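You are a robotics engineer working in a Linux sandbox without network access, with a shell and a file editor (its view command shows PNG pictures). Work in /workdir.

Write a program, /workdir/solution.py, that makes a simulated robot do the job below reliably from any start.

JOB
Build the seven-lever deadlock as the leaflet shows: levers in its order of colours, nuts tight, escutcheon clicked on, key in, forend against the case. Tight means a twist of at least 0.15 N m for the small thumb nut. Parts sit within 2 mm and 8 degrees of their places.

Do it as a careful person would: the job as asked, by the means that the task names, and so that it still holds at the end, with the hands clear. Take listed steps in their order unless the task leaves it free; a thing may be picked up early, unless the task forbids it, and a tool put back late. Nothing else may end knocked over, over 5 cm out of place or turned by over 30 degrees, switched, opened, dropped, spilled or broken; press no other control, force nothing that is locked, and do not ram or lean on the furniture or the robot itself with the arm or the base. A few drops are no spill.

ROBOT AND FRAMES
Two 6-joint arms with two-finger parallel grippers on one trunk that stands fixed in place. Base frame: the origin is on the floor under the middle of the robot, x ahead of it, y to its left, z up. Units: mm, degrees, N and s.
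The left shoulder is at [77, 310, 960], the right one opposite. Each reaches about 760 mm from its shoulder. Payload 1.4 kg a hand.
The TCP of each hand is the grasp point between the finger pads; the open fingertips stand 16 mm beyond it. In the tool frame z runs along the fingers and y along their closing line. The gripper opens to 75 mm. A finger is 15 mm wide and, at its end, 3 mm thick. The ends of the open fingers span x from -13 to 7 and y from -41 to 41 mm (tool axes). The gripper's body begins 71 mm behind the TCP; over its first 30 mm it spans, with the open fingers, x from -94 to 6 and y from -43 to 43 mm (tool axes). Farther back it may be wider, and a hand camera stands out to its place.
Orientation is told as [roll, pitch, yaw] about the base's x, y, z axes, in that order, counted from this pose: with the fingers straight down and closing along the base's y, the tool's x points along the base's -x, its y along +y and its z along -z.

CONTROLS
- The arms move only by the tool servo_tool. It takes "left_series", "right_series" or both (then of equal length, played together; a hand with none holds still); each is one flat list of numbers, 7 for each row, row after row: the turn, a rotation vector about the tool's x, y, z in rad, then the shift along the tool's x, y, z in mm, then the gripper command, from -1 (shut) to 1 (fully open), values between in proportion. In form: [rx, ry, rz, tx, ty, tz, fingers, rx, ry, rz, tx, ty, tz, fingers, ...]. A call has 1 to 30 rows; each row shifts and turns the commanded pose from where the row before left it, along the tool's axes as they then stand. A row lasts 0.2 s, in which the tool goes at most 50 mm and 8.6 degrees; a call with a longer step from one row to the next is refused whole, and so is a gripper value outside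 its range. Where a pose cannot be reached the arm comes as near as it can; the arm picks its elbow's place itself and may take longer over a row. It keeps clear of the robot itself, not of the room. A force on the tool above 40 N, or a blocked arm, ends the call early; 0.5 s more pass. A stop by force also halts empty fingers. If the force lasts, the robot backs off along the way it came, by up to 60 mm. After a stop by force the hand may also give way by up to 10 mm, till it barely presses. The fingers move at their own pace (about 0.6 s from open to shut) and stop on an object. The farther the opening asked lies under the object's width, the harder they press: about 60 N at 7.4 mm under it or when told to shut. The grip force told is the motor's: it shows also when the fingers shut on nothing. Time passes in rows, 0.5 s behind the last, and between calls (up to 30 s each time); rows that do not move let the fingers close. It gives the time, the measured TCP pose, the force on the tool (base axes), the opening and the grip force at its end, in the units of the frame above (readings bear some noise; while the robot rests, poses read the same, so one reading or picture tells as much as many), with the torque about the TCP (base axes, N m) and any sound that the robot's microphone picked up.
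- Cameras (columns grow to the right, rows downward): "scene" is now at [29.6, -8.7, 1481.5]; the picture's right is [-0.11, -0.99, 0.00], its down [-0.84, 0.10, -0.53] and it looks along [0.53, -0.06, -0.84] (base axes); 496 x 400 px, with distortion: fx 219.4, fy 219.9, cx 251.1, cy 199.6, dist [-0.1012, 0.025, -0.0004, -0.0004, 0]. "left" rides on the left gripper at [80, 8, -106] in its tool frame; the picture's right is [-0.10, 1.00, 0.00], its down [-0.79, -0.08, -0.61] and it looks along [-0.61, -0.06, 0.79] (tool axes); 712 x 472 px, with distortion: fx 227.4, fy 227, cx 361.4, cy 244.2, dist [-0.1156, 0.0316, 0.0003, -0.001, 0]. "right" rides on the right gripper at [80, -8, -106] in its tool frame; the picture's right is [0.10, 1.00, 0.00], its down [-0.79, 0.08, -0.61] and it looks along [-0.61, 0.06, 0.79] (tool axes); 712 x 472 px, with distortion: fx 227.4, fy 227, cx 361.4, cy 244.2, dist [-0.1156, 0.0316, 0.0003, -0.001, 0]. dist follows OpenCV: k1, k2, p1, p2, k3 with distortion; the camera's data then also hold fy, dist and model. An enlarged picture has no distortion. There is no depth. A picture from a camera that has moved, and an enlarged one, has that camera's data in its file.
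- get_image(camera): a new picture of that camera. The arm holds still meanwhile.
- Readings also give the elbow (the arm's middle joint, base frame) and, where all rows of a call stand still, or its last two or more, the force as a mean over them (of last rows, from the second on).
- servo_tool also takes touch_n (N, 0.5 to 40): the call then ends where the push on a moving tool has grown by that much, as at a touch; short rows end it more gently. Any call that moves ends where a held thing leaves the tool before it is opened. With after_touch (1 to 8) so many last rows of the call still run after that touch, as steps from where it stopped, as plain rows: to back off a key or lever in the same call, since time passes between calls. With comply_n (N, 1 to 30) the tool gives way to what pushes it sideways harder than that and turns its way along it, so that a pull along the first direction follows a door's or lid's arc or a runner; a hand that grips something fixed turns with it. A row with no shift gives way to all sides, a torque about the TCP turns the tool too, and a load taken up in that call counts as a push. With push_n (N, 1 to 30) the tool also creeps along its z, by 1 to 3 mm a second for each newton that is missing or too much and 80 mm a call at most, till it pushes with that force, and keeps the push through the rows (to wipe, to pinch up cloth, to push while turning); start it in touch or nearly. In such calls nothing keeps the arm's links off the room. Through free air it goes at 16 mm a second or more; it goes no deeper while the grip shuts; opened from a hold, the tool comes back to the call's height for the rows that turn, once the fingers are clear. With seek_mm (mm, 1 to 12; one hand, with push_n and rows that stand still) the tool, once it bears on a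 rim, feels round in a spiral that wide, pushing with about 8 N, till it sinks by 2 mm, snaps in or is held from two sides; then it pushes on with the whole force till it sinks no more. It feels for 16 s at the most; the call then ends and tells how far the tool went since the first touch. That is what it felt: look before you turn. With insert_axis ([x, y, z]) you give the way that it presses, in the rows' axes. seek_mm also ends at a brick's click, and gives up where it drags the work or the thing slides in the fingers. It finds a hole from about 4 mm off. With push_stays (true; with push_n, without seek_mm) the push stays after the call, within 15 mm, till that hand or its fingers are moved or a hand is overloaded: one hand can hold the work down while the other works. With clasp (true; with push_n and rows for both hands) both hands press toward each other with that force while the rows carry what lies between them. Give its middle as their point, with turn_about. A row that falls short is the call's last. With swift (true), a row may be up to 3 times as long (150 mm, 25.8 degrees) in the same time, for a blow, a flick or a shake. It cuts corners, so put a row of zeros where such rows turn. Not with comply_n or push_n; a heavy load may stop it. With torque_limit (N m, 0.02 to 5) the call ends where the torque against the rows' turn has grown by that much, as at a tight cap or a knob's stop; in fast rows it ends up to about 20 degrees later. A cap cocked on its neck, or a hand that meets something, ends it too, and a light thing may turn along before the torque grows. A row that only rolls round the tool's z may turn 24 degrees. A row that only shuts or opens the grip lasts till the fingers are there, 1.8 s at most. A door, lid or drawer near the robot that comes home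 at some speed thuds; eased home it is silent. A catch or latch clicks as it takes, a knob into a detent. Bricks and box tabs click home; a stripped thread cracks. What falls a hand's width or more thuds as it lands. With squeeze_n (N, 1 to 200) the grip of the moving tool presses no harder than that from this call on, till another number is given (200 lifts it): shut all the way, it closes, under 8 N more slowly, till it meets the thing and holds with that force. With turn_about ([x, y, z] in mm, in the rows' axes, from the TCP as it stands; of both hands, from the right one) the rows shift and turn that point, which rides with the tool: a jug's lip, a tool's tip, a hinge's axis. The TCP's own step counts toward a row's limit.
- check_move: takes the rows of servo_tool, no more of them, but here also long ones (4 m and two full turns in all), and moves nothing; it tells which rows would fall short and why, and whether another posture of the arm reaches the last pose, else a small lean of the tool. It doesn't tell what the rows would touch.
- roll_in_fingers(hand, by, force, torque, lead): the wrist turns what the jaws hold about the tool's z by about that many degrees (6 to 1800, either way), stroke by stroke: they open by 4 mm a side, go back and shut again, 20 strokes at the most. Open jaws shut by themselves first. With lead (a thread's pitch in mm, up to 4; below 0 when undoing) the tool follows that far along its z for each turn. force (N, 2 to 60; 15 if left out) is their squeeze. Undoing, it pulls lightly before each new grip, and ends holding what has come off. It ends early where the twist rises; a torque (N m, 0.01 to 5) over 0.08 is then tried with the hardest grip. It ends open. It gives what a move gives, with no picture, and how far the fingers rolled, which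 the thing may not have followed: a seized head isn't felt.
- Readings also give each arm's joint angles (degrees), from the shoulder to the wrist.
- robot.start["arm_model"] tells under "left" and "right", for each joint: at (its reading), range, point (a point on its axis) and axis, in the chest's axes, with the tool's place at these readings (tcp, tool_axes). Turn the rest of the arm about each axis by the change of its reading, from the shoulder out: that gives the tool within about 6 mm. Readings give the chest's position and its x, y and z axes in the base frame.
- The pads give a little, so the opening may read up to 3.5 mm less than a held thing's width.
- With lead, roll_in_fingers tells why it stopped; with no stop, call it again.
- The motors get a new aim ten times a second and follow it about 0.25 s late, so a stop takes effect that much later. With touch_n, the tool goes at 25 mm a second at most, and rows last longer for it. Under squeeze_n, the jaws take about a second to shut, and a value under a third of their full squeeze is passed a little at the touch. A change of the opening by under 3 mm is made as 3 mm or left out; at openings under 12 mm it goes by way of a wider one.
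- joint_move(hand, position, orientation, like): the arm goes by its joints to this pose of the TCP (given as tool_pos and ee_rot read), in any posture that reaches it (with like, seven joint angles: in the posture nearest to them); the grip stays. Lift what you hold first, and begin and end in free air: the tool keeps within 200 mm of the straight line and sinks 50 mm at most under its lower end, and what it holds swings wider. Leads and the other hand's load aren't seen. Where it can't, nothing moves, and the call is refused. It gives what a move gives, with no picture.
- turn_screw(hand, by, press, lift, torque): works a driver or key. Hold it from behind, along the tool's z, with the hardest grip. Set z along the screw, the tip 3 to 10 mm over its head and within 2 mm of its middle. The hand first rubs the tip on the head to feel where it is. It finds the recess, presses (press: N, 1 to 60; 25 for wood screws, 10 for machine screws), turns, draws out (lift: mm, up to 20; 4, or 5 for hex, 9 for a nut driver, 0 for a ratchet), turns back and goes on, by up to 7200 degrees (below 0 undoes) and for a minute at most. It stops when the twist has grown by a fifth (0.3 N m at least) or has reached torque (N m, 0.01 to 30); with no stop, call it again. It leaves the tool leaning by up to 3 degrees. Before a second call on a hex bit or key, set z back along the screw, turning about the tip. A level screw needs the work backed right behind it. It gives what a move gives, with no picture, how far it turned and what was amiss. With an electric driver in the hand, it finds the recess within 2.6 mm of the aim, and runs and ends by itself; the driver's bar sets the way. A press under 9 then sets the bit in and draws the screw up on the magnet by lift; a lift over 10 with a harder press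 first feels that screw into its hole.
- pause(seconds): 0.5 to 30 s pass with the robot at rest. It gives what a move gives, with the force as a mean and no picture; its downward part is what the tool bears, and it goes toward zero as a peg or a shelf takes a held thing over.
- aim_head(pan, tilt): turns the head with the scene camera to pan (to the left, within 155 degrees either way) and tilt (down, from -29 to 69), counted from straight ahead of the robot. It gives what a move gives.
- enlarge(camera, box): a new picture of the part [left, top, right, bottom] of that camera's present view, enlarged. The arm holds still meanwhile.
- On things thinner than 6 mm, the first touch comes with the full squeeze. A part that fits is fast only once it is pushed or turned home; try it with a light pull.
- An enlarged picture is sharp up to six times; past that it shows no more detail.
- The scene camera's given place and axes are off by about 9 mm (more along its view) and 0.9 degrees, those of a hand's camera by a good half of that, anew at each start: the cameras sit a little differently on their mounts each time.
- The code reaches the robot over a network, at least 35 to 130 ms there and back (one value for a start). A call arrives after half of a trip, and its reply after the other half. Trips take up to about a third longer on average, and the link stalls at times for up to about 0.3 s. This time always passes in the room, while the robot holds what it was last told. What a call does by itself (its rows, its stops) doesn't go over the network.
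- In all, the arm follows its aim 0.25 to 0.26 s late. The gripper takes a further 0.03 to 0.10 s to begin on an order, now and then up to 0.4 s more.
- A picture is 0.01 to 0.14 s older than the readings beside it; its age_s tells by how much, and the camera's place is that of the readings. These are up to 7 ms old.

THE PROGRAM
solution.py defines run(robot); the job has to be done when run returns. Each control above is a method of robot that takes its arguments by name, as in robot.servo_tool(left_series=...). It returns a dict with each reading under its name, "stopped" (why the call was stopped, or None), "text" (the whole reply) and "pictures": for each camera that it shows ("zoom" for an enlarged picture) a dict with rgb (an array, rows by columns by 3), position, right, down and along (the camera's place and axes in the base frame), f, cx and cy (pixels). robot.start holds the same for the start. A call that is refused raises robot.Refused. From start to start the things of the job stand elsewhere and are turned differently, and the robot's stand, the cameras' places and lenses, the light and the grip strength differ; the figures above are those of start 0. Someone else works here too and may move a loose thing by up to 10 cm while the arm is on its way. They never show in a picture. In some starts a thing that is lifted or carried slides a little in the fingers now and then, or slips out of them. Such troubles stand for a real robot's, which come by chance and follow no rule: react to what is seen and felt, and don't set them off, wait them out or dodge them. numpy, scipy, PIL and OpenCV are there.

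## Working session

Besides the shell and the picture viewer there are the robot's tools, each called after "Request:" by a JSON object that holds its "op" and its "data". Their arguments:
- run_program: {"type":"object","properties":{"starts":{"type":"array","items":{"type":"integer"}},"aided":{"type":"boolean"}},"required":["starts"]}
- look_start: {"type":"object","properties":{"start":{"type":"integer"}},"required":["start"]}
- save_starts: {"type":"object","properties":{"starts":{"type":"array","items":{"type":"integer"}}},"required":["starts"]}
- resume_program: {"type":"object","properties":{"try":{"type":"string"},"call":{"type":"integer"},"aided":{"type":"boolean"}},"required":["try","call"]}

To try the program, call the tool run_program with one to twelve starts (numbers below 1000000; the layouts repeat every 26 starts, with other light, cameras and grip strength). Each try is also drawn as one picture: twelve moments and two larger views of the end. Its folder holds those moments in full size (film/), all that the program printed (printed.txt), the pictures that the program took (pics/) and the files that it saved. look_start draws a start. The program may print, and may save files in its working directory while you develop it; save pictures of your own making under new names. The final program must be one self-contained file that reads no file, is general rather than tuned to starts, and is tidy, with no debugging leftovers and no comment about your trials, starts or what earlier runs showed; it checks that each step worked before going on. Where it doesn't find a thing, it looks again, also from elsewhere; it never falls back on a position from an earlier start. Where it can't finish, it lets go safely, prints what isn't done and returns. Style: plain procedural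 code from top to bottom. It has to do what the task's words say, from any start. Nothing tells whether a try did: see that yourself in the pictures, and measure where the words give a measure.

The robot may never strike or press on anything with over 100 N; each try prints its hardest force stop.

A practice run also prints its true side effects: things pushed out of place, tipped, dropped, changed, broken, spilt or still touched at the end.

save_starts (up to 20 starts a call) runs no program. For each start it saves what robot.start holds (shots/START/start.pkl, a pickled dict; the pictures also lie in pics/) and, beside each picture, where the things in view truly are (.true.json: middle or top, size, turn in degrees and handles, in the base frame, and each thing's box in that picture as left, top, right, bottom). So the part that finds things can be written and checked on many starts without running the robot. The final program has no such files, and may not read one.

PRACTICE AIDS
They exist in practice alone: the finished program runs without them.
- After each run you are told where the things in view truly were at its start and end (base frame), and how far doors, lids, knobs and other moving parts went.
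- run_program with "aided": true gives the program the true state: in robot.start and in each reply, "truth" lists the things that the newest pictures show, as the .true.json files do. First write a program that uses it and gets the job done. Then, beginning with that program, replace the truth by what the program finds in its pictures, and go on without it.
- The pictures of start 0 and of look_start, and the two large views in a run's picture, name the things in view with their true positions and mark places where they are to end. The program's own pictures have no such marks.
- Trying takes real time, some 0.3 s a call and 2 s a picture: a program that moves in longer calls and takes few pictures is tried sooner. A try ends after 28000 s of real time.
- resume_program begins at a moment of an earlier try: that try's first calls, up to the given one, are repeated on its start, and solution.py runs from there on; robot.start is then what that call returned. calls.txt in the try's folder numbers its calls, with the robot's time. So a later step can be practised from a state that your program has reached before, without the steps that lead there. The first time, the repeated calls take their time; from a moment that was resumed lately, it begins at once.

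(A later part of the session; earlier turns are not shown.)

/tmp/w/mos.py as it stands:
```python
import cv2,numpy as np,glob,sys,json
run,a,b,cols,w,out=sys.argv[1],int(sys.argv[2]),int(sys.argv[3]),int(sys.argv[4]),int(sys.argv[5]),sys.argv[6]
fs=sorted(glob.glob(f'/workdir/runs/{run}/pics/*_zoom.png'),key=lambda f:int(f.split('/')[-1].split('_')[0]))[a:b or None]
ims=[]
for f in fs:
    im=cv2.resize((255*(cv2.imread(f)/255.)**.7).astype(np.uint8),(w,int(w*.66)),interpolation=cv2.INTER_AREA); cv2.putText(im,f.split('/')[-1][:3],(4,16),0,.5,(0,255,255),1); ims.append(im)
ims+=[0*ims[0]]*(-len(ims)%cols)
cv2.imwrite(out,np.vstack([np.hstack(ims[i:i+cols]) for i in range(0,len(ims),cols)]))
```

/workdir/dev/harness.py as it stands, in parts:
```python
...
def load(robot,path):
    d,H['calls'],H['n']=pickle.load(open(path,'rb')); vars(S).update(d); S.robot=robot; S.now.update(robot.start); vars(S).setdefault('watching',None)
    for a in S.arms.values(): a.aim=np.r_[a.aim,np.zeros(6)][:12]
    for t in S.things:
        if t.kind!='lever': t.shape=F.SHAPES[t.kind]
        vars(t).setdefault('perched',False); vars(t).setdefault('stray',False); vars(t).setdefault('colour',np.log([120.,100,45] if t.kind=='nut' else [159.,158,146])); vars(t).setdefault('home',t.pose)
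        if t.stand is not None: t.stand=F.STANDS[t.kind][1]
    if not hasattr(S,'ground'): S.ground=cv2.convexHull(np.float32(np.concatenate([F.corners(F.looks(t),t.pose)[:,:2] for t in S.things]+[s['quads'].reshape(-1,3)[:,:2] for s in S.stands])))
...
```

Request:
{"op": "run_program", "data": {"starts": [195,197,198,199,200,202,203,204,205,206]}}

```text
start 195: the program ran to its end; ended at 1656 s after 680 calls; force stops 0; side effects: none; picture: runs/091_start195/film.png
truly, at the start (base frame, mm): deadlock slide middle [325.0, -180.0, 751.0], turned 2.0 degrees; key guide middle [501.0, -45.0, 751.0], turned 162.0 degrees; deadlock lever middle [349.0, 211.0, 759.0], turned 179.0 degrees; deadlock lever middle [464.0, 364.0, 759.0], turned 176.0 degrees; deadlock lever middle [356.0, 327.0, 759.0], turned 178.0 degrees; deadlock lever middle [461.0, 248.0, 759.0], turned -179.0 degrees; deadlock lever middle [345.0, 153.0, 759.0], turned 174.0 degrees; deadlock lever middle [352.0, 269.0, 759.0], turned 178.0 degrees; deadlock lever middle [462.0, 306.0, 759.0], turned -179.0 degrees; deadlock cover middle [345.0, -63.0, 760.0], turned -92.0 degrees; deadlock forend middle [698.0, -250.0, 763.0], turned -126.0 degrees; small thumb nut middle [421.0, -257.0, 745.0], turned 45.0 degrees; small thumb nut middle [534.0, -431.0, 745.0], turned 79.0 degrees; keyhole escutcheon middle [568.0, -233.0, 746.0], turned 176.0 degrees; long lever rest middle [350.0, 240.0, 749.0], turned -93.0 degrees; cover rest middle [345.0, -63.0, 749.0], turned -92.0 degrees
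truly, at the end (base frame, mm): deadlock slide middle [495.0, 32.0, 776.0], turned -90.0 degrees; key guide middle [470.0, 49.0, 776.0], turned -90.0 degrees; deadlock lever middle [494.0, 54.0, 770.0], turned -90.0 degrees; deadlock lever middle [495.0, 54.0, 783.0], turned -90.0 degrees; deadlock lever middle [495.0, 54.0, 775.0], turned -90.0 degrees; deadlock lever middle [495.0, 54.0, 786.0], turned -90.0 degrees; deadlock lever middle [495.0, 54.0, 780.0], turned -90.0 degrees; deadlock lever middle [495.0, 54.0, 773.0], turned -90.0 degrees; deadlock lever middle [495.0, 54.0, 778.0], turned -90.0 degrees; deadlock cover middle [486.0, 45.0, 790.0], turned -90.0 degrees; deadlock key middle [474.0, 48.0, 800.0], turned -90.0 degrees; deadlock forend middle [485.0, -7.0, 775.0], turned -90.0 degrees; small thumb nut middle [469.0, 9.0, 798.0], turned -46.0 degrees; small thumb nut middle [468.0, 84.0, 798.0], turned 123.0 degrees; keyhole escutcheon middle [471.0, 48.0, 794.0], turned -90.0 degrees; latch plate middle [385.0, -611.0, 760.0], turned 3.0 degrees
The deadlock is built.

start 197: the program ran to its end; ended at 1558 s after 648 calls; force stops 0; side effects: none; picture: runs/091_start197/film.png
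truly, at the start (base frame, mm): deadlock slide middle [495.0, 160.0, 751.0], turned 1.0 degrees; key guide middle [328.0, -59.0, 751.0], turned 154.0 degrees; deadlock lever middle [353.0, 240.0, 759.0], turned -164.0 degrees; deadlock lever middle [500.0, 346.0, 759.0], turned 166.0 degrees; deadlock lever middle [324.0, 353.0, 759.0], turned -165.0 degrees; deadlock lever middle [478.0, 232.0, 759.0], turned 171.0 degrees; deadlock lever middle [367.0, 184.0, 759.0], turned -169.0 degrees; deadlock lever middle [339.0, 297.0, 759.0], turned -165.0 degrees; deadlock lever middle [489.0, 289.0, 759.0], turned 171.0 degrees; deadlock cover middle [412.0, -126.0, 760.0], turned -88.0 degrees; deadlock key middle [572.0, -113.0, 781.0], turned -58.0 degrees; deadlock forend middle [704.0, -266.0, 763.0], turned -52.0 degrees; small thumb nut middle [283.0, -138.0, 745.0], turned -82.0 degrees; small thumb nut middle [468.0, -317.0, 745.0], turned 39.0 degrees; keyhole escutcheon middle [490.0, -141.0, 746.0], turned 120.0 degrees; long lever rest middle [346.0, 269.0, 749.0], turned -76.0 degrees
truly, at the end (base frame, mm): deadlock slide middle [495.0, 31.0, 776.0], turned -90.0 degrees; key guide middle [470.0, 49.0, 776.0], turned -90.0 degrees; deadlock lever middle [495.0, 54.0, 770.0], turned -90.0 degrees; deadlock lever middle [495.0, 54.0, 783.0], turned -90.0 degrees; deadlock lever middle [495.0, 54.0, 775.0], turned -90.0 degrees; deadlock lever middle [495.0, 54.0, 778.0], turned -90.0 degrees; deadlock lever middle [495.0, 54.0, 780.0], turned -90.0 degrees; deadlock lever middle [495.0, 54.0, 773.0], turned -90.0 degrees; deadlock lever middle [495.0, 54.0, 786.0], turned -89.0 degrees; deadlock cover middle [485.0, 45.0, 790.0], turned -90.0 degrees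; deadlock key middle [473.0, 49.0, 800.0], turned -90.0 degrees; deadlock forend middle [485.0, -7.0, 774.0], turned -90.0 degrees; small thumb nut middle [469.0, 9.0, 798.0], turned -29.0 degrees; small thumb nut middle [468.0, 84.0, 798.0], turned 84.0 degrees; keyhole escutcheon middle [470.0, 49.0, 794.0], turned -90.0 degrees; long lever rest middle [346.0, 269.0, 749.0], turned -76.0 degrees
The deadlock is built.

start 198: the program ran to its end; ended at 1835 s after 746 calls; force stops 0; side effects: none; picture: runs/091_start198/film.png
truly, at the start (base frame, mm): deadlock slide middle [360.0, -338.0, 751.0], turned -154.0 degrees; key guide middle [778.0, -267.0, 751.0], turned 141.0 degrees; deadlock lever middle [353.0, 122.0, 759.0], turned 175.0 degrees; deadlock lever middle [595.0, 286.0, 759.0], turned 144.0 degrees; deadlock lever middle [366.0, 237.0, 759.0], turned 174.0 degrees; deadlock lever middle [532.0, 189.0, 759.0], turned 149.0 degrees; deadlock lever middle [346.0, 64.0, 759.0], turned 170.0 degrees; deadlock lever middle [360.0, 179.0, 759.0], turned 174.0 degrees; deadlock lever middle [563.0, 238.0, 759.0], turned 149.0 degrees; deadlock cover middle [438.0, -215.0, 760.0], turned -94.0 degrees; deadlock key middle [631.0, -170.0, 781.0], turned -68.0 degrees; deadlock forend middle [537.0, -357.0, 763.0], turned -81.0 degrees; small thumb nut middle [322.0, -192.0, 745.0], turned -92.0 degrees; small thumb nut middle [539.0, -448.0, 745.0], turned 116.0 degrees; keyhole escutcheon middle [517.0, -242.0, 746.0], turned -74.0 degrees; long lever rest middle [356.0, 150.0, 749.0], turned -97.0 degrees
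truly, at the end (base frame, mm): deadlock slide middle [495.0, -19.0, 776.0], turned -90.0 degrees; key guide middle [470.0, -1.0, 776.0], turned -90.0 degrees; deadlock lever middle [495.0, 4.0, 770.0], turned -90.0 degrees; deadlock lever middle [495.0, 4.0, 783.0], turned -91.0 degrees; deadlock lever middle [495.0, 4.0, 775.0], turned -89.0 degrees; deadlock lever middle [495.0, 4.0, 778.0], turned -90.0 degrees; deadlock lever middle [495.0, 4.0, 780.0], turned -90.0 degrees; deadlock lever middle [496.0, 4.0, 773.0], turned -89.0 degrees; deadlock lever middle [495.0, 4.0, 786.0], turned -90.0 degrees; deadlock cover middle [485.0, -5.0, 790.0], turned -91.0 degrees; deadlock key middle [473.0, -1.0, 800.0], turned -90.0 degrees; deadlock forend middle [484.0, -57.0, 774.0], turned -91.0 degrees; small thumb nut middle [469.0, -41.0, 798.0], turned 174.0 degrees; small thumb nut middle [468.0, 34.0, 798.0], turned 154.0 degrees; keyhole escutcheon middle [470.0, -1.0, 794.0], turned -90.0 degrees; latch plate middle [385.0, -661.0, 760.0], turned 3.0 degrees
The deadlock is built.

start 199: the program ran to its end; ended at 1612 s after 676 calls; force stops 0; side effects: none; picture: runs/091_start199/film.png
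truly, at the start (base frame, mm): deadlock slide middle [279.0, -132.0, 751.0], turned -105.0 degrees; key guide middle [599.0, -339.0, 751.0], turned -63.0 degrees; deadlock lever middle [403.0, 146.0, 759.0], turned 174.0 degrees; deadlock lever middle [520.0, 232.0, 759.0], turned 169.0 degrees; deadlock lever middle [419.0, 261.0, 759.0], turned 173.0 degrees; deadlock lever middle [505.0, 117.0, 759.0], turned 175.0 degrees; deadlock lever middle [395.0, 89.0, 759.0], turned 169.0 degrees; deadlock lever middle [411.0, 204.0, 759.0], turned 173.0 degrees; deadlock lever middle [513.0, 174.0, 759.0], turned 175.0 degrees; deadlock cover middle [457.0, -216.0, 760.0], turned -80.0 degrees; deadlock key middle [575.0, -166.0, 781.0], turned -74.0 degrees; deadlock forend middle [615.0, -417.0, 763.0], turned -53.0 degrees; small thumb nut middle [444.0, -386.0, 745.0], turned -165.0 degrees; small thumb nut middle [514.0, -425.0, 745.0], turned 90.0 degrees; keyhole escutcheon middle [559.0, -251.0, 746.0], turned -86.0 degrees; long lever rest middle [407.0, 175.0, 749.0], turned -98.0 degrees
truly, at the end (base frame, mm): deadlock slide middle [495.0, -69.0, 776.0], turned -90.0 degrees; key guide middle [470.0, -51.0, 776.0], turned -90.0 degrees; deadlock lever middle [496.0, -46.0, 770.0], turned -88.0 degrees; deadlock lever middle [495.0, -46.0, 783.0], turned -90.0 degrees; deadlock lever middle [496.0, -46.0, 775.0], turned -88.0 degrees; deadlock lever middle [495.0, -46.0, 786.0], turned -90.0 degrees; deadlock lever middle [495.0, -46.0, 780.0], turned -90.0 degrees; deadlock lever middle [496.0, -46.0, 773.0], turned -88.0 degrees; deadlock lever middle [495.0, -46.0, 778.0], turned -90.0 degrees; deadlock cover middle [485.0, -56.0, 790.0], turned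 -90.0 degrees; deadlock key middle [473.0, -52.0, 800.0], turned -90.0 degrees; deadlock forend middle [484.0, -107.0, 775.0], turned -90.0 degrees; small thumb nut middle [469.0, -91.0, 798.0], turned 107.0 degrees; small thumb nut middle [468.0, -16.0, 798.0], turned -21.0 degrees; keyhole escutcheon middle [470.0, -52.0, 794.0], turned -90.0 degrees; latch plate middle [385.0, -711.0, 760.0], turned 3.0 degrees
The deadlock is built.

start 200: the program ran to its end; ended at 1916 s after 764 calls; force stops 0; side effects: none; picture: runs/091_start200/film.png
truly, at the start (base frame, mm): deadlock slide middle [387.0, -156.0, 751.0], turned 19.0 degrees; key guide middle [491.0, -382.0, 751.0], turned -80.0 degrees; deadlock lever middle [430.0, 162.0, 759.0], turned -177.0 degrees; deadlock lever middle [550.0, 142.0, 759.0], turned -171.0 degrees; deadlock lever middle [427.0, 278.0, 759.0], turned -178.0 degrees; deadlock lever middle [575.0, 28.0, 759.0], turned -166.0 degrees; deadlock lever middle [431.0, 104.0, 759.0], turned 178.0 degrees; deadlock lever middle [428.0, 220.0, 759.0], turned -178.0 degrees; deadlock lever middle [562.0, 85.0, 759.0], turned -166.0 degrees; deadlock cover middle [540.0, -279.0, 760.0], turned -84.0 degrees; deadlock key middle [646.0, -206.0, 781.0], turned -61.0 degrees; deadlock forend middle [668.0, -434.0, 763.0], turned -102.0 degrees; small thumb nut middle [431.0, -382.0, 745.0], turned -173.0 degrees; small thumb nut middle [531.0, -423.0, 745.0], turned -159.0 degrees; keyhole escutcheon middle [690.0, -354.0, 746.0], turned -101.0 degrees; long lever rest middle [429.0, 191.0, 749.0], turned -89.0 degrees
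truly, at the end (base frame, mm): deadlock slide middle [545.0, -119.0, 776.0], turned -90.0 degrees; key guide middle [520.0, -101.0, 776.0], turned -90.0 degrees; deadlock lever middle [546.0, -96.0, 770.0], turned -88.0 degrees; deadlock lever middle [546.0, -96.0, 783.0], turned -89.0 degrees; deadlock lever middle [545.0, -96.0, 775.0], turned -90.0 degrees; deadlock lever middle [545.0, -96.0, 786.0], turned -90.0 degrees; deadlock lever middle [544.0, -96.0, 780.0], turned -92.0 degrees; deadlock lever middle [545.0, -96.0, 773.0], turned -90.0 degrees; deadlock lever middle [544.0, -96.0, 778.0], turned -92.0 degrees; deadlock cover middle [535.0, -105.0, 790.0], turned -90.0 degrees; deadlock key middle [524.0, -100.0, 800.0], turned -89.0 degrees; deadlock forend middle [535.0, -157.0, 774.0], turned -90.0 degrees; small thumb nut middle [518.0, -66.0, 798.0], turned -96.0 degrees; small thumb nut middle [519.0, -141.0, 798.0], turned -133.0 degrees; keyhole escutcheon middle [520.0, -101.0, 794.0], turned -91.0 degrees; long lever rest middle [429.0, 190.0, 749.0], turned -89.0 degrees
The nut slipped out of the fingers.
The deadlock is built.

start 202: the program ran to its end; ended at 1489 s after 615 calls; force stops 0; side effects: none; picture: runs/091_start202/film.png
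truly, at the start (base frame, mm): deadlock slide middle [269.0, -291.0, 751.0], turned 107.0 degrees; key guide middle [394.0, -354.0, 751.0], turned -170.0 degrees; deadlock lever middle [300.0, 33.0, 759.0], turned 164.0 degrees; deadlock lever middle [471.0, 237.0, 759.0], turned -161.0 degrees; deadlock lever middle [337.0, 143.0, 759.0], turned 163.0 degrees; deadlock lever middle [514.0, 129.0, 759.0], turned -156.0 degrees; deadlock lever middle [282.0, -22.0, 759.0], turned 159.0 degrees; deadlock lever middle [319.0, 88.0, 759.0], turned 163.0 degrees; deadlock lever middle [493.0, 183.0, 759.0], turned -156.0 degrees; deadlock cover middle [294.0, -148.0, 760.0], turned -127.0 degrees; deadlock key middle [555.0, -295.0, 781.0], turned -124.0 degrees; deadlock forend middle [620.0, -391.0, 763.0], turned -84.0 degrees; small thumb nut middle [441.0, -167.0, 745.0], turned -149.0 degrees; small thumb nut middle [423.0, -465.0, 745.0], turned -152.0 degrees; keyhole escutcheon middle [388.0, -205.0, 746.0], turned -99.0 degrees; cover rest middle [294.0, -148.0, 749.0], turned -127.0 degrees
truly, at the end (base frame, mm): deadlock slide middle [445.0, -69.0, 776.0], turned -90.0 degrees; key guide middle [420.0, -51.0, 776.0], turned -90.0 degrees; deadlock lever middle [445.0, -46.0, 770.0], turned -90.0 degrees; deadlock lever middle [445.0, -46.0, 783.0], turned -90.0 degrees; deadlock lever middle [445.0, -46.0, 775.0], turned -89.0 degrees; deadlock lever middle [445.0, -46.0, 778.0], turned -89.0 degrees; deadlock lever middle [445.0, -46.0, 780.0], turned -90.0 degrees; deadlock lever middle [445.0, -46.0, 773.0], turned -90.0 degrees; deadlock lever middle [445.0, -46.0, 786.0], turned -90.0 degrees; deadlock cover middle [435.0, -55.0, 790.0], turned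 -90.0 degrees; deadlock key middle [424.0, -51.0, 800.0], turned -90.0 degrees; deadlock forend middle [434.0, -107.0, 774.0], turned -90.0 degrees; small thumb nut middle [419.0, -91.0, 798.0], turned -76.0 degrees; small thumb nut middle [418.0, -16.0, 798.0], turned 138.0 degrees; keyhole escutcheon middle [420.0, -51.0, 794.0], turned -90.0 degrees; latch plate middle [335.0, -711.0, 760.0], turned 3.0 degrees
The deadlock is built.

start 203: the program ran to its end; ended at 1869 s after 771 calls; force stops 0; side effects: none; picture: runs/091_start203/film.png
truly, at the start (base frame, mm): deadlock slide middle [328.0, 54.0, 751.0], turned -26.0 degrees; key guide middle [521.0, -63.0, 751.0], turned 169.0 degrees; deadlock lever middle [310.0, 229.0, 759.0], turned 168.0 degrees; deadlock lever middle [533.0, 359.0, 759.0], turned 147.0 degrees; deadlock lever middle [338.0, 342.0, 759.0], turned 167.0 degrees; deadlock lever middle [476.0, 258.0, 759.0], turned 152.0 degrees; deadlock lever middle [296.0, 173.0, 759.0], turned 163.0 degrees; deadlock lever middle [324.0, 285.0, 759.0], turned 167.0 degrees; deadlock lever middle [505.0, 308.0, 759.0], turned 152.0 degrees; deadlock cover middle [441.0, -24.0, 760.0], turned -76.0 degrees; deadlock key middle [618.0, -130.0, 781.0], turned -97.0 degrees; deadlock forend middle [674.0, -233.0, 763.0], turned -72.0 degrees; small thumb nut middle [552.0, -168.0, 745.0], turned -114.0 degrees; small thumb nut middle [350.0, -168.0, 745.0], turned -82.0 degrees; keyhole escutcheon middle [478.0, -154.0, 746.0], turned 65.0 degrees; long lever rest middle [317.0, 257.0, 749.0], turned -104.0 degrees
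truly, at the end (base frame, mm): deadlock slide middle [495.0, 81.0, 776.0], turned -90.0 degrees; key guide middle [470.0, 99.0, 776.0], turned -90.0 degrees; deadlock lever middle [494.0, 104.0, 770.0], turned -92.0 degrees; deadlock lever middle [494.0, 104.0, 783.0], turned -92.0 degrees; deadlock lever middle [495.0, 104.0, 775.0], turned -90.0 degrees; deadlock lever middle [495.0, 104.0, 778.0], turned -90.0 degrees; deadlock lever middle [494.0, 104.0, 780.0], turned -93.0 degrees; deadlock lever middle [495.0, 104.0, 773.0], turned -90.0 degrees; deadlock lever middle [494.0, 104.0, 786.0], turned -91.0 degrees; deadlock cover middle [485.0, 95.0, 790.0], turned -90.0 degrees; deadlock key middle [474.0, 99.0, 800.0], turned -90.0 degrees; deadlock forend middle [484.0, 43.0, 774.0], turned -90.0 degrees; small thumb nut middle [468.0, 134.0, 798.0], turned -68.0 degrees; small thumb nut middle [469.0, 59.0, 798.0], turned -151.0 degrees; keyhole escutcheon middle [470.0, 99.0, 794.0], turned -89.0 degrees; latch plate middle [385.0, -561.0, 760.0], turned 3.0 degrees
The deadlock is built.

start 204: the program ran to its end; ended at 1667 s after 695 calls; force stops 0; side effects: none; picture: runs/091_start204/film.png
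truly, at the start (base frame, mm): deadlock slide middle [484.0, -106.0, 751.0], turned -137.0 degrees; key guide middle [284.0, -146.0, 751.0], turned -156.0 degrees; deadlock lever middle [235.0, 71.0, 759.0], turned -166.0 degrees; deadlock lever middle [415.0, 200.0, 759.0], turned 167.0 degrees; deadlock lever middle [211.0, 185.0, 759.0], turned -167.0 degrees; deadlock lever middle [395.0, 86.0, 759.0], turned 172.0 degrees; deadlock lever middle [247.0, 14.0, 759.0], turned -171.0 degrees; deadlock lever middle [223.0, 128.0, 759.0], turned -167.0 degrees; deadlock lever middle [405.0, 143.0, 759.0], turned 172.0 degrees; deadlock cover middle [253.0, -237.0, 760.0], turned -125.0 degrees; deadlock key middle [510.0, -285.0, 781.0], turned -80.0 degrees; deadlock forend middle [475.0, -414.0, 763.0], turned -95.0 degrees; small thumb nut middle [419.0, -264.0, 745.0], turned -110.0 degrees; small thumb nut middle [379.0, -452.0, 745.0], turned -155.0 degrees; keyhole escutcheon middle [439.0, -341.0, 746.0], turned 125.0 degrees; long lever rest middle [229.0, 100.0, 749.0], turned -78.0 degrees
truly, at the end (base frame, mm): deadlock slide middle [395.0, -69.0, 776.0], turned -90.0 degrees; key guide middle [370.0, -51.0, 776.0], turned -90.0 degrees; deadlock lever middle [395.0, -46.0, 770.0], turned -90.0 degrees; deadlock lever middle [394.0, -46.0, 783.0], turned -92.0 degrees; deadlock lever middle [395.0, -46.0, 775.0], turned -89.0 degrees; deadlock lever middle [394.0, -46.0, 778.0], turned -92.0 degrees; deadlock lever middle [394.0, -46.0, 780.0], turned -92.0 degrees; deadlock lever middle [395.0, -46.0, 773.0], turned -89.0 degrees; deadlock lever middle [394.0, -46.0, 786.0], turned -93.0 degrees; deadlock cover middle [385.0, -55.0, 790.0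], turned -90.0 degrees; deadlock key middle [374.0, -51.0, 800.0], turned -90.0 degrees; deadlock forend middle [384.0, -107.0, 774.0], turned -90.0 degrees; small thumb nut middle [369.0, -91.0, 798.0], turned 136.0 degrees; small thumb nut middle [368.0, -16.0, 798.0], turned 146.0 degrees; keyhole escutcheon middle [370.0, -51.0, 794.0], turned -90.0 degrees; latch plate middle [285.0, -711.0, 760.0], turned 3.0 degrees
The deadlock is built.

start 205: the program ran to its end; ended at 1600 s after 665 calls; force stops 0; side effects: none; picture: runs/091_start205/film.png
truly, at the start (base frame, mm): deadlock slide middle [403.0, -124.0, 751.0], turned -10.0 degrees; key guide middle [575.0, -306.0, 751.0], turned 136.0 degrees; deadlock lever middle [416.0, 118.0, 759.0], turned -178.0 degrees; deadlock lever middle [541.0, 208.0, 759.0], turned 159.0 degrees; deadlock lever middle [417.0, 234.0, 759.0], turned -179.0 degrees; deadlock lever middle [505.0, 98.0, 759.0], turned 164.0 degrees; deadlock lever middle [416.0, 60.0, 759.0], turned 177.0 degrees; deadlock lever middle [416.0, 176.0, 759.0], turned -179.0 degrees; deadlock lever middle [523.0, 153.0, 759.0], turned 164.0 degrees; deadlock cover middle [541.0, -216.0, 760.0], turned -106.0 degrees; deadlock key middle [634.0, -238.0, 781.0], turned -79.0 degrees; deadlock forend middle [651.0, -409.0, 763.0], turned -91.0 degrees; small thumb nut middle [348.0, -289.0, 745.0], turned 162.0 degrees; small thumb nut middle [376.0, -333.0, 745.0], turned -12.0 degrees; keyhole escutcheon middle [444.0, -233.0, 746.0], turned -6.0 degrees; cover rest middle [541.0, -216.0, 749.0], turned -106.0 degrees
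truly, at the end (base frame, mm): deadlock slide middle [495.0, -69.0, 776.0], turned -90.0 degrees; key guide middle [470.0, -51.0, 776.0], turned -90.0 degrees; deadlock lever middle [496.0, -46.0, 770.0], turned -88.0 degrees; deadlock lever middle [496.0, -46.0, 783.0], turned -88.0 degrees; deadlock lever middle [496.0, -46.0, 775.0], turned -88.0 degrees; deadlock lever middle [495.0, -46.0, 778.0], turned -89.0 degrees; deadlock lever middle [495.0, -46.0, 780.0], turned -89.0 degrees; deadlock lever middle [496.0, -46.0, 773.0], turned -88.0 degrees; deadlock lever middle [495.0, -46.0, 786.0], turned -91.0 degrees; deadlock cover middle [485.0, -55.0, 790.0], turned -90.0 degrees; deadlock key middle [474.0, -51.0, 800.0], turned -90.0 degrees; deadlock forend middle [484.0, -107.0, 774.0], turned -90.0 degrees; small thumb nut middle [469.0, -91.0, 798.0], turned 67.0 degrees; small thumb nut middle [468.0, -16.0, 798.0], turned 28.0 degrees; keyhole escutcheon middle [470.0, -51.0, 794.0], turned -90.0 degrees; latch plate middle [385.0, -711.0, 760.0], turned 3.0 degrees
The deadlock is built.

start 206: the program ran to its end; ended at 597 s after 253 calls; force stops 0; side effects: none; picture: runs/091_start206/film.png
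truly, at the start (base frame, mm): deadlock slide middle [271.0, -121.0, 751.0], turned -123.0 degrees; key guide middle [297.0, -19.0, 751.0], turned -31.0 degrees; deadlock lever middle [321.0, 209.0, 759.0], turned -177.0 degrees; deadlock lever middle [448.0, 375.0, 759.0], turned 163.0 degrees; deadlock lever middle [318.0, 325.0, 759.0], turned -178.0 degrees; deadlock lever middle [420.0, 262.0, 759.0], turned 168.0 degrees; deadlock lever middle [322.0, 151.0, 759.0], turned 178.0 degrees; deadlock lever middle [319.0, 267.0, 759.0], turned -178.0 degrees; deadlock lever middle [434.0, 318.0, 759.0], turned 168.0 degrees; deadlock cover middle [503.0, -125.0, 760.0], turned -85.0 degrees; deadlock key middle [610.0, -133.0, 781.0], turned -82.0 degrees; deadlock forend middle [590.0, -254.0, 763.0], turned -117.0 degrees; small thumb nut middle [436.0, -149.0, 745.0], turned 24.0 degrees; small thumb nut middle [331.0, -306.0, 745.0], turned 64.0 degrees; keyhole escutcheon middle [453.0, -248.0, 746.0], turned -153.0 degrees; long lever rest middle [320.0, 238.0, 749.0], turned -89.0 degrees
truly, at the end (base frame, mm): deadlock slide middle [445.0, 31.0, 776.0], turned -90.0 degrees; key guide middle [420.0, 49.0, 776.0], turned -90.0 degrees; deadlock lever middle [445.0, 54.0, 770.0], turned -90.0 degrees; deadlock lever middle [448.0, 375.0, 759.0], turned 163.0 degrees; deadlock lever middle [445.0, 54.0, 775.0], turned -90.0 degrees; deadlock lever middle [445.0, 54.0, 778.0], turned -90.0 degrees; deadlock lever middle [444.0, 54.0, 781.0], turned -91.0 degrees; deadlock lever middle [445.0, 54.0, 773.0], turned -90.0 degrees; deadlock lever middle [434.0, 318.0, 759.0], turned 168.0 degrees; deadlock cover middle [503.0, -125.0, 760.0], turned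 -85.0 degrees; deadlock key middle [610.0, -133.0, 781.0], turned -82.0 degrees; deadlock forend middle [590.0, -254.0, 763.0], turned -117.0 degrees; small thumb nut middle [436.0, -149.0, 745.0], turned 24.0 degrees; small thumb nut middle [331.0, -306.0, 745.0], turned 64.0 degrees; keyhole escutcheon middle [453.0, -248.0, 746.0], turned -153.0 degrees; latch plate middle [335.0, -611.0, 760.0], turned 3.0 degrees
Stopped: the lever cannot be taken. Not done: lever, lever, cover, nut, nut, escutcheon, key, forend.
```

```bash
cd /workdir; cmp solution.py dev/final_091.py && echo same; cat runs/091_start206/printed.txt | tail -20; tail -50 runs/091_start206/calls.txt | cut -c1-220
```

```text
same
Stopped: the lever cannot be taken. Not done: lever, lever, cover, nut, nut, escutcheon, key, forend.
204 389.7 s enlarge
205 395.4 s servo_tool
206 395.5 s enlarge
207 407.1 s servo_tool
208 407.1 s enlarge
209 412.6 s servo_tool
210 412.6 s enlarge
211 424.0 s servo_tool
212 424.1 s enlarge
213 429.5 s servo_tool
214 429.6 s enlarge
215 440.8 s servo_tool
216 440.9 s enlarge
217 446.4 s servo_tool
218 446.4 s enlarge
219 457.7 s servo_tool
220 457.8 s enlarge
221 463.2 s servo_tool
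222 463.3 s enlarge
223 474.6 s servo_tool
224 474.6 s enlarge
225 480.2 s servo_tool
226 480.2 s enlarge
227 491.5 s servo_tool
228 491.6 s enlarge
229 497.0 s servo_tool
230 497.1 s enlarge
231 507.9 s servo_tool
232 508.0 s enlarge
233 513.4 s servo_tool
234 513.4 s enlarge
235 524.3 s servo_tool
236 524.3 s enlarge
237 529.8 s servo_tool
238 529.8 s enlarge
239 541.1 s servo_tool
240 541.1 s enlarge
241 546.6 s servo_tool
242 546.7 s enlarge
243 558.1 s servo_tool
244 558.2 s enlarge
245 563.6 s servo_tool
246 563.7 s enlarge
247 575.1 s servo_tool
248 575.2 s enlarge
249 580.6 s servo_tool
250 580.7 s enlarge
251 592.1 s servo_tool
252 592.2 s enlarge
253 596.6 s servo_tool
```

```bash
cd /workdir; grep -n "^def " solution.py | sed -n 1,200p; sed -n '/^def pick/,/^def [a-z_]*(/p' solution.py; sed -n '/^def install/,/^def [a-z_]*(/p' solution.py
```

```text
20:def pose(p=(0, 0, 0), R=None):
28:def rot(v):
33:def rotvec(R):
37:def flat(x=0.0, y=0.0, z=0.0, yaw=0.0):
41:def inv(T):
45:def apply(T, pts):
49:def yaw_of(T):
53:def tilt_of(T):
57:def wrap(a):
61:def gap(A, B):
66:def blend(A, B, s):
70:def shifted(T, d):
83:def links(side, q):
96:def forward(side, q):
100:def inverse(side, T, straightest=FORE_BEND):
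121:def joint_room(q):
126:def read_pose(reply, side):
131:def tool_pose(p, yaw=0.0, lean=0.0):
136:def jacobian(side, q):
147:def circle(x, y, d, n=24, turn=0.0):
152:def rect(x0, x1, y0, y1, r=0.0):
159:def keyhole(y, d, width, end):
166:def cap(rings, z, up):
181:def loft(levels, holes=(), foot=True):
207:def solid(outline, z0, z1, holes=(), foot=True):
211:def block(x0, x1, y0, y1, z0, z1, foot=True):
215:def pin(x, y, d, z0, z1, tip, taper):
219:def cushion(x0, x1, y0, y1, z0, z1, r):
225:def join(*shapes):
229:def placed(shape, T):
233:def plain(shape):
251:def upright(shape):
256:def case_shape():
269:def lever_shape(cut):
278:def slide_shape():
284:def cover_shape():
290:def key_shape():
296:def forend_shape():
301:def leaflet_shape():
311:def finger_shape():
317:def fingers(opening):
324:def socket(outline, height, hole):
330:def resting(kind, turn):
397:def tones(rgb):
402:def gradients(channels, size, sigma):
416:def camera_pose(pic):
421:def make_view(pic):
428:def pixels(view, P):
432:def hidden(P, quads, slack=0.3):
449:def outline(view, shape, T, screens=None, step=4.0, margin=3.0):
472:def edge_points(shape, edge, part):
477:def project_edges(view, T, X, along):
486:def across(tensor, nx, ny):
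491:def nearest_edges(view, uv, n, reach):
503:def edge_rows(view, T, X, along, centre, reach):
510:def refine_in(sights, shape, T, prior, spread, reaches=REACHES):
537:def refine(view, shape, T, prior, spread, screens=None, reaches=REACHES):
542:def weakest_share(view, shape, T, screens):
549:def edge_marks(view, shape, T, screens=None, step=1.5):
555:def own_share(view, shape, T, screens, known):
562:def evenness(view, shape, T, screens):
575:def blanked(view, quads):
583:def plane_edges(view, F, half, cell):
598:def scan(view, shape, guess, radius, turn, screens=None, count=3):
638:def search(view, shape, guess, radius, turn, spread, screens=None, count=3):
659:def command(control, **args):
666:def read_joints(side):
670:def joints(side):
675:def hand(side):
679:def camera(side):
683:def aim_for(side, q):
689:def aim_pose(side, aim):
694:def learn_sag(side, q, gain):
700:def anchor(side):
712:def steps(side, a, b):
720:def send(side, aims, **options):
741:def glide(side, goals, free=True, extra=0.0):
762:def eased(n):
766:def line(side, A, B, pace):
772:def settle(side, T):
783:def move(side, T, pace=8.0, within=None):
796:def set_jaws(side, opening, squeeze=200.0):
803:def load_angles(side, force, point=None):
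810:def lens_pixels(name, P):
818:def enlarge(name, low, high):
826:def eye(name):
831:def look(name, points):
838:def corners(shape, T, margin=0.0):
850:def surface(quads, step):
868:def of_kind(*kinds):
872:def looks(thing):
878:def rest_of(thing):
883:def is_squat(thing, rest):
889:def middle_of(thing, T=None):
893:def maps_of(shapes, wide=10):
909:def height_maps(without=None, wide=10):
917:def bare_room(top):
922:def map_at(grid, points):
927:def heights_at(top, points):
933:def headroom(top, points):
938:def hover(top, points):
945:def both_sides(points, opening):
951:def bulk(T, opening):
956:def finger_room(top, T, opening):
960:def hand_room(maps, T, opening, margin):
965:def reach_cost(side, poses, close=False):
972:def trunk_cost(side, T, opening, close=False):
981:def way_over(side, start, T, margin):
1003:def go_over(side, T, margin):
1017:def travel(side, T, margin=12.0):
1025:def park():
1045:def stitch(pics, f):
1061:def top_view():
1073:def lay_flat(C, thing, T, z):
1082:def face_colour(view, T, spots):
1088:def lever_colour(view, lever):
1095:def colour_gaps(some, others, light_weight=0.2):
1101:def overlap(a, b):
1107:def fit_cut(view, lever, T, spread, hide):
1113:def sightings(view, kind, centre, half, count):
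1132:def pick_out(view, found, count, known):
1145:def screens(view, things):
1154:def add_missing(view, centre, half):
1165:def correct_distance(view):
1176:def survey():
1187:def find_sheet(view):
1204:def read_leaflet():
1220:def find_fingers(side):
1235:def viewpoints(side, point, maps, distance=100.0):
1247:def look_round(point, radius):
1263:def adjust(sights, mounts, head):
1291:def calibration_tour(side):
1304:def match(shot):
1318:def calibrate():
1348:def near(point, without=None):
1352:def place_hand(side, T):
1357:def least_score(thing):
1362:def tuned_to(thing, view):
1367:def overhangs(top, points):
1373:def landmarks(without):
1381:def known_marks(view, without):
1391:def shown_share(view, shape, T, hide):
1396:def take_bearings(view, thing, point):
1411:def float_of(thing, T, play):
1416:def locate(side, thing):
1447:def search_views(last):
1458:def find_missing():
1469:def lying_fits(view, thing, centre, half, tilts, guesses=()):
1537:def look_closely(thing, T):
1559:def confirm(thing, found):
1579:def put_level(thing):
1585:def find_again(thing):
1609:def held_pose():
1613:def lock_shape():
1619:def look_at_lock(side, seated=None):
1641:def find_in_hand(views):
1713:def grip_pose(yaw, lean, x, y, tip, roll=0.0):
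1719:def lean_cost(lean):
1723:def sites_of(thing, rest):
1731:def grips_of(thing, rest, z, fine=False):
1750:def camera_rise(T):
1755:def hover_over(T):
1760:def dip_of(T, spare):
1765:def openings(grip, T, maps):
1773:def pick_cost(side, grip, P, maps, close=False):
1784:def way_in(thing):
1789:def release_height(maps, T, width):
1794:def seat_cost(side, grip, thing, maps):
1809:def free_spots(thing, top):
1819:def lay_pose(thing, held, width, rest):
1833:def lay_cost(side, T, opening, maps):
1841:def onward_grips(thing, rest, maps):
1854:def plan_by_spot(thing, picks, maps):
1876:def plan_for(thing, fine=False):
1893:def way_out(side, thing):
1907:def pick(thing, plan):
1957:def let_go(side, maps, most_rise=0.0, back_off=0.0):
1977:def set_down(side, spot=None):
2000:def sweeps(thing, top):
2020:def nudge(thing):
2057:def off_seat(thing):
2065:def hand_for(thing, distance):
2070:def post_watcher(side):
2093:def sight_held():
2099:def peck(side, thing, aim, depth):
2111:def feed_in(side, thing, goal):
2145:def wiggle(side, thing, start, end, radius):
2159:def sink(side, thing, goal):
2174:def press(side, force, point):
2182:def push_home(thing, distance, harder=0.0):
2215:def lever_missing(view, lever):
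2224:def measure_seated(side, thing):
2245:def look_again(thing):
2259:def see_home(side, thing, clicks):
2282:def stand_up(key):
2303:def put_in(side, thing, width):
2319:def after_slip(side, thing):
2332:def install(thing):
2376:def stroke_for(nut):
2393:def nut_height(side, nut):
def pick_out(view, found, count, known):
    """The best of the sightings that are neither hidden by known things nor in their place."""
    chosen = []
    for thing in sorted(found, key=lambda t: -t.score):
        if len(chosen) == count or thing.score < 0.5:
            break
        middle = apply(thing.seen, corners(thing.shape, np.eye(4)).mean(0, keepdims=True))
        behind = thing.kind != "case" and hidden(middle, screens(view, known + chosen))[0]
        if not behind and not any(overlap(thing, other) for other in known + chosen if other.kind != "leaflet"):
            chosen.append(thing)
    return chosen


def screens(view, things):
def pick_cost(side, grip, P, maps, close=False):
    """What speaks against taking a thing at P with that grip, and the opening for it."""
    T = P @ grip.pose
    cost = reach_cost(side, (T, hover_over(T)), close)
    for more, opening in openings(grip, T, maps) if cost < np.inf else ():
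        more += trunk_cost(side, T, opening, close)
        if more < np.inf:
            return cost + more, opening
    return np.inf, 0


def way_in(thing):
def pick(thing, plan):
    """Takes the thing as planned; False where it is not where the plan has it, or was not caught."""
    side, grip, expected = plan.side, plan.grip, thing.pose
    S.arms[side].opening = plan.opening
    try:
        travel(side, hover_over(thing.pose @ grip.pose))
    except Stuck:
        thing.missed += [(side, grip.pose)] * 2
        return False
    if not locate(side, thing):
        find_again(thing)
        return False
    mm, degrees = gap(expected, thing.pose)
    maps = [height_maps(without, plan.wide) for without in (None, thing)]
    if mm > 6 or degrees > 8 or pick_cost(side, grip, thing.pose, maps, True)[1] < plan.opening:
        if mm < 6 and degrees < 8:
            thing.missed.append((side, grip.pose))
        return False
    T = thing.pose @ grip.pose
    dip = dip_of(T, plan.opening - grip.width)
    caught = move(side, shifted(T, (0, 0, 14 + dip)), within=2.0) and move(side, shifted(T, (0, 0, dip)), 3, within=1.3)
    if caught:
        if dip > 0.3:
            glide(side, line(side, hand(side), shifted(T, (0, 0, -1)), 2), free=False)
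        elif grip.grounded:
            glide(side, line(side, T, shifted(T, (0, 0, -5)), 2), free=False)
            place_hand(side, shifted(hand(side), (0, 0, apply(T, TIP_CORNERS)[:, 2].min() - 0.4 - apply(hand(side), TIP_CORNERS)[:, 2].min())))
        S.in_hand = inv(hand(side)) @ T @ inv(grip.pose)
        S.width = set_jaws(side, 0, SQUEEZE)
        caught = max(grip.width - 4, 0.8) < S.width < grip.width + 3 + 0.3 * grip.skew
    if not caught:
        thing.missed.append((side, grip.pose))
        set_jaws(side, plan.opening)
        move(side, hover_over(T))
        if len(thing.missed) % 2 == 0:
            find_again(thing)
        return False
    S.in_hand = shifted(S.in_hand, (0, (inv(grip.pose) - S.in_hand)[1, 3], 0))
    if thing.stand is not None:
        S.stands.append(placed(thing.stand, thing.pose))
    S.held, thing.home, thing.stand = thing, thing.pose, None
    aside = way_out(side, thing)
    if aside.any():
        glide(side, line(side, shifted(hand(side), (0, 0, 3)), shifted(hand(side), aside + (0, 0, 3)), 2), free=False)
    move(side, shifted(hand(side), (0, 0, 30 if thing.kind == "key" else 16)), 4)
    if grip.seats and thing.kind not in ON_EDGE:
        find_in_hand([look(side, corners(thing.shape, held_pose(), 10))])
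    return True


def let_go(side, maps, most_rise=0.0, back_off=0.0):
def install(thing):
    """Fetches a part and puts it in, by way of the bare top where it has to be turned over or taken anew."""
    failures = nudges = 0
    for _ in range(24):
        plan = plan_for(thing)
        if plan is None:
            nudges += 1
            if nudges > 5:
                raise Stuck(f"no hand can take the {thing.kind} to its place")
            if thing.stand is None:
                nudge(thing)
            find_again(thing)
            continue
        side, clicks = plan.side, S.clicks
        try:
            if not pick(thing, plan):
                continue
            if plan.spot is not None:
                set_down(side, plan.spot)
                continue
            thing.seat = plan.seat
            if not put_in(side, thing, plan.grip.width):
                failures += 1
                if failures == 3:
                    raise Stuck(f"the {thing.kind} does not go in")
                set_down(side)
                continue
            if thing.kind in SHORT:
                side = push_home(thing, SHORT[thing.kind])
        except Slipped:
            if not after_slip(side, thing):
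                continue
        if see_home(side, thing, clicks):
            if thing.kind == "key":
                stand_up(thing)
            thing.pose, thing.built = shifted(thing.seat, (0, 0, 5.0 * (thing.kind == "nut"))), True
            return
    raise Stuck(f"the {thing.kind} cannot be taken")


# ---------------------------------------------------------------- the nuts
STROKE_STEP = 7.5


def stroke_for(nut):
```

```bash
cd /workdir; sed -n '/^def plan_for/,/^def way_out/p;/^def locate/,/^def search_views/p' solution.py; python3 /tmp/w/mos.py 091_start206 -12 0 6 300 pics/m.png; ls runs/091_start206/pics | tail -12; python3 - <<'E'
import json,glob
for f in sorted(glob.glob('/workdir/runs/091_start206/pics/*.json'))[-26:]:
    d=json.load(open(f)); print(f[-22:], [round(x) for x in d['position']], [round(x,2) for x in d['along']])
E
```

```text
def locate(side, thing):
    """Measures a loose thing's pose with a hand's camera; False where it is not there."""
    rest, sway, astray = rest_of(thing), 5 if thing.perched else 0.5, thing.perched or thing.stray
    shape, L, spread = placed(looks(thing), rest), thing.pose @ inv(rest), (sway, sway, 4, 6, 6, 3)
    halves = (0, 180) if not thing.sure and thing.kind in ("guide", "escutcheon", "forend", "cover", "key") else (0,)
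    for radius, turn, heights in ((9, 10, (0,)), (24, 20, (-7, 0, 7))):
        view = look(side, corners(shape, L, np.r_[1, 1, 0] * (40 if astray else radius + 3)))
        play = 2 if astray and take_bearings(view, thing, L[:3, 3]) else 10
        view, C, hide = tuned_to(thing, view), inv(view["pose"]), screens(view, near(L[:3, 3], thing))
        turn *= thing.kind != "nut" or abs(rest[2, 2]) < 0.5
        fits = [max((search(view, shape, C @ L @ flat(z=z, yaw=yaw), radius, turn, spread, hide) for z in heights), key=lambda fit: fit[1])
                for yaw in halves]
        T, score = fits[int(fits[-1][1] > fits[0][1] + 0.1 * (thing.stand is not None))]
        if thing.kind == "lever" and not thing.sure and score > 0.35:
            T, score = fit_cut(view, thing, T, spread, hide)
        if score > least_score(thing) and (not thing.perched or own_share(view, shape, T, hide, known_marks(view, thing)) > 0.6 * score):
            break
    else:
        return False
    if thing.kind in CORE_SPOTS and not thing.sure:
        thing.colour = face_colour(view, T @ rest, CORE_SPOTS[thing.kind])
    W = view["pose"] @ T
    if thing.perched:
        error = float_of(thing, W @ rest, play)
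    else:
        W, error = flat(*W[:3, 3], yaw_of(W)), W[2, 3] - L[2, 3]
    place_hand(side, shifted(hand(side), (0, 0, -error)))
    thing.pose, thing.sure = shifted(W, (0, 0, -error)) @ rest, True
    return True


def search_views(last):
def plan_for(thing, fine=False):
    """The best grip that takes the thing to its seat, or else to a spot on its way there; None where there is none."""
    wide, rest, picks = 5 if fine else 10, rest_of(thing), []
    maps = [height_maps(without, wide) for without in (None, thing)]
    for side in SIGN:
        for grip in grips_of(thing, rest, (thing.pose @ inv(rest))[2, 3], fine):
            cost, opening = pick_cost(side, grip, thing.pose, maps, fine)
            if cost < np.inf:
                cost += grip.cost + 4 * sum(side == other and gap(grip.pose, G)[1] < 20 for other, G in thing.missed)
                there, seat = seat_cost(side, grip, thing, maps[1])
                picks.append(SimpleNamespace(side=side, grip=grip, opening=opening, seat=seat, spot=None, here=cost, there=there, wide=wide))
    best = min(picks, key=lambda plan: plan.here + plan.there + (plan.side != S.working), default=None)
    if best and best.there == np.inf:
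        best = plan_by_spot(thing, sorted(picks, key=lambda plan: plan.here), maps)
    return best if best or fine else plan_for(thing, True)


def way_out(side, thing):
281_zoom.json
281_zoom.png
284_zoom.json
284_zoom.png
286_zoom.json
286_zoom.png
288_zoom.json
288_zoom.png
290_zoom.json
290_zoom.png
293_zoom.json
293_zoom.png
206/pics/232_zoom.json [355, 60, 898] [0.68, -0.13, -0.72]
206/pics/238_zoom.json [355, 60, 925] [0.67, -0.14, -0.72]
206/pics/240_zoom.json [417, 403, 925] [0.28, -0.16, -0.95]
206/pics/243_zoom.json [413, 318, 910] [0.34, 0.57, -0.75]
206/pics/245_zoom.json [410, 399, 926] [0.29, -0.15, -0.94]
206/pics/247_zoom.json [410, 315, 909] [0.35, 0.57, -0.74]
206/pics/250_zoom.json [410, 400, 926] [0.29, -0.16, -0.94]
206/pics/252_zoom.json [410, 314, 908] [0.35, 0.57, -0.74]
206/pics/254_zoom.json [411, 400, 927] [0.29, -0.16, -0.94]
206/pics/257_zoom.json [410, 315, 910] [0.35, 0.57, -0.74]
206/pics/259_zoom.json [410, 400, 926] [0.29, -0.16, -0.94]
206/pics/261_zoom.json [410, 314, 910] [0.35, 0.57, -0.75]
206/pics/263_zoom.json [412, 399, 926] [0.29, -0.16, -0.94]
206/pics/266_zoom.json [411, 314, 909] [0.34, 0.57, -0.75]
206/pics/268_zoom.json [410, 400, 927] [0.29, -0.16, -0.94]
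206/pics/270_zoom.json [411, 314, 909] [0.35, 0.57, -0.74]
206/pics/272_zoom.json [410, 399, 926] [0.29, -0.16, -0.94]
206/pics/275_zoom.json [411, 315, 909] [0.34, 0.57, -0.75]
206/pics/277_zoom.json [411, 400, 926] [0.28, -0.16, -0.95]
206/pics/279_zoom.json [410, 314, 909] [0.34, 0.57, -0.75]
206/pics/281_zoom.json [411, 399, 926] [0.29, -0.16, -0.94]
206/pics/284_zoom.json [411, 314, 910] [0.35, 0.57, -0.75]
206/pics/286_zoom.json [410, 400, 927] [0.29, -0.16, -0.94]
206/pics/288_zoom.json [410, 314, 910] [0.35, 0.57, -0.75]
206/pics/290_zoom.json [410, 399, 926] [0.29, -0.16, -0.94]
206/pics/293_zoom.json [411, 315, 911] [0.35, 0.57, -0.75]
```

View /workdir/pics/m.png

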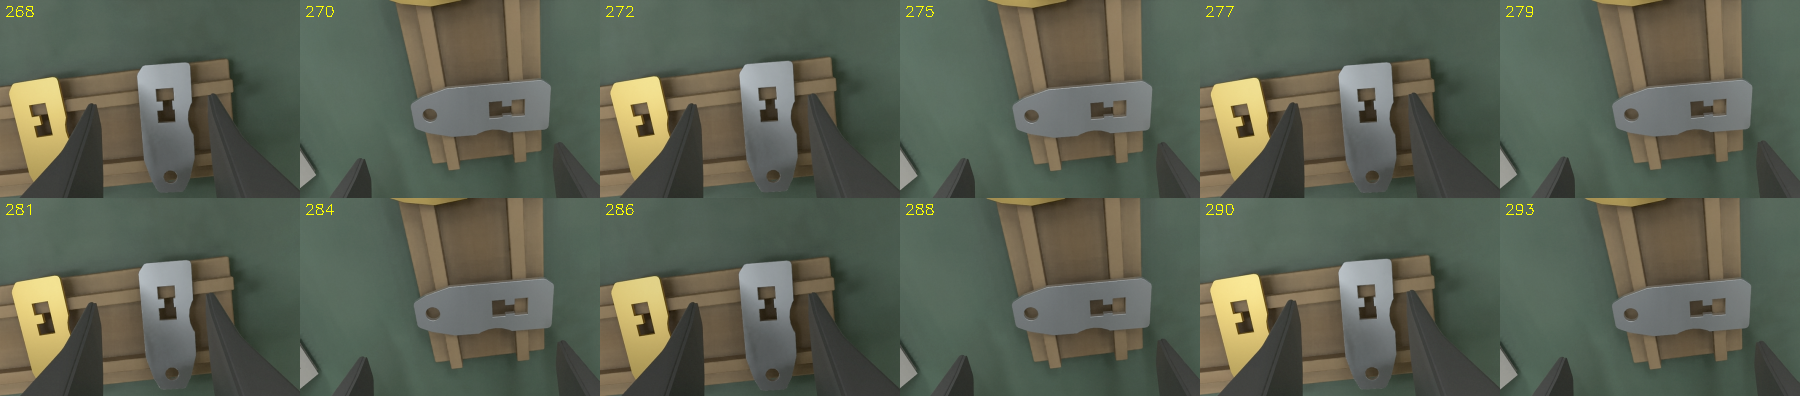

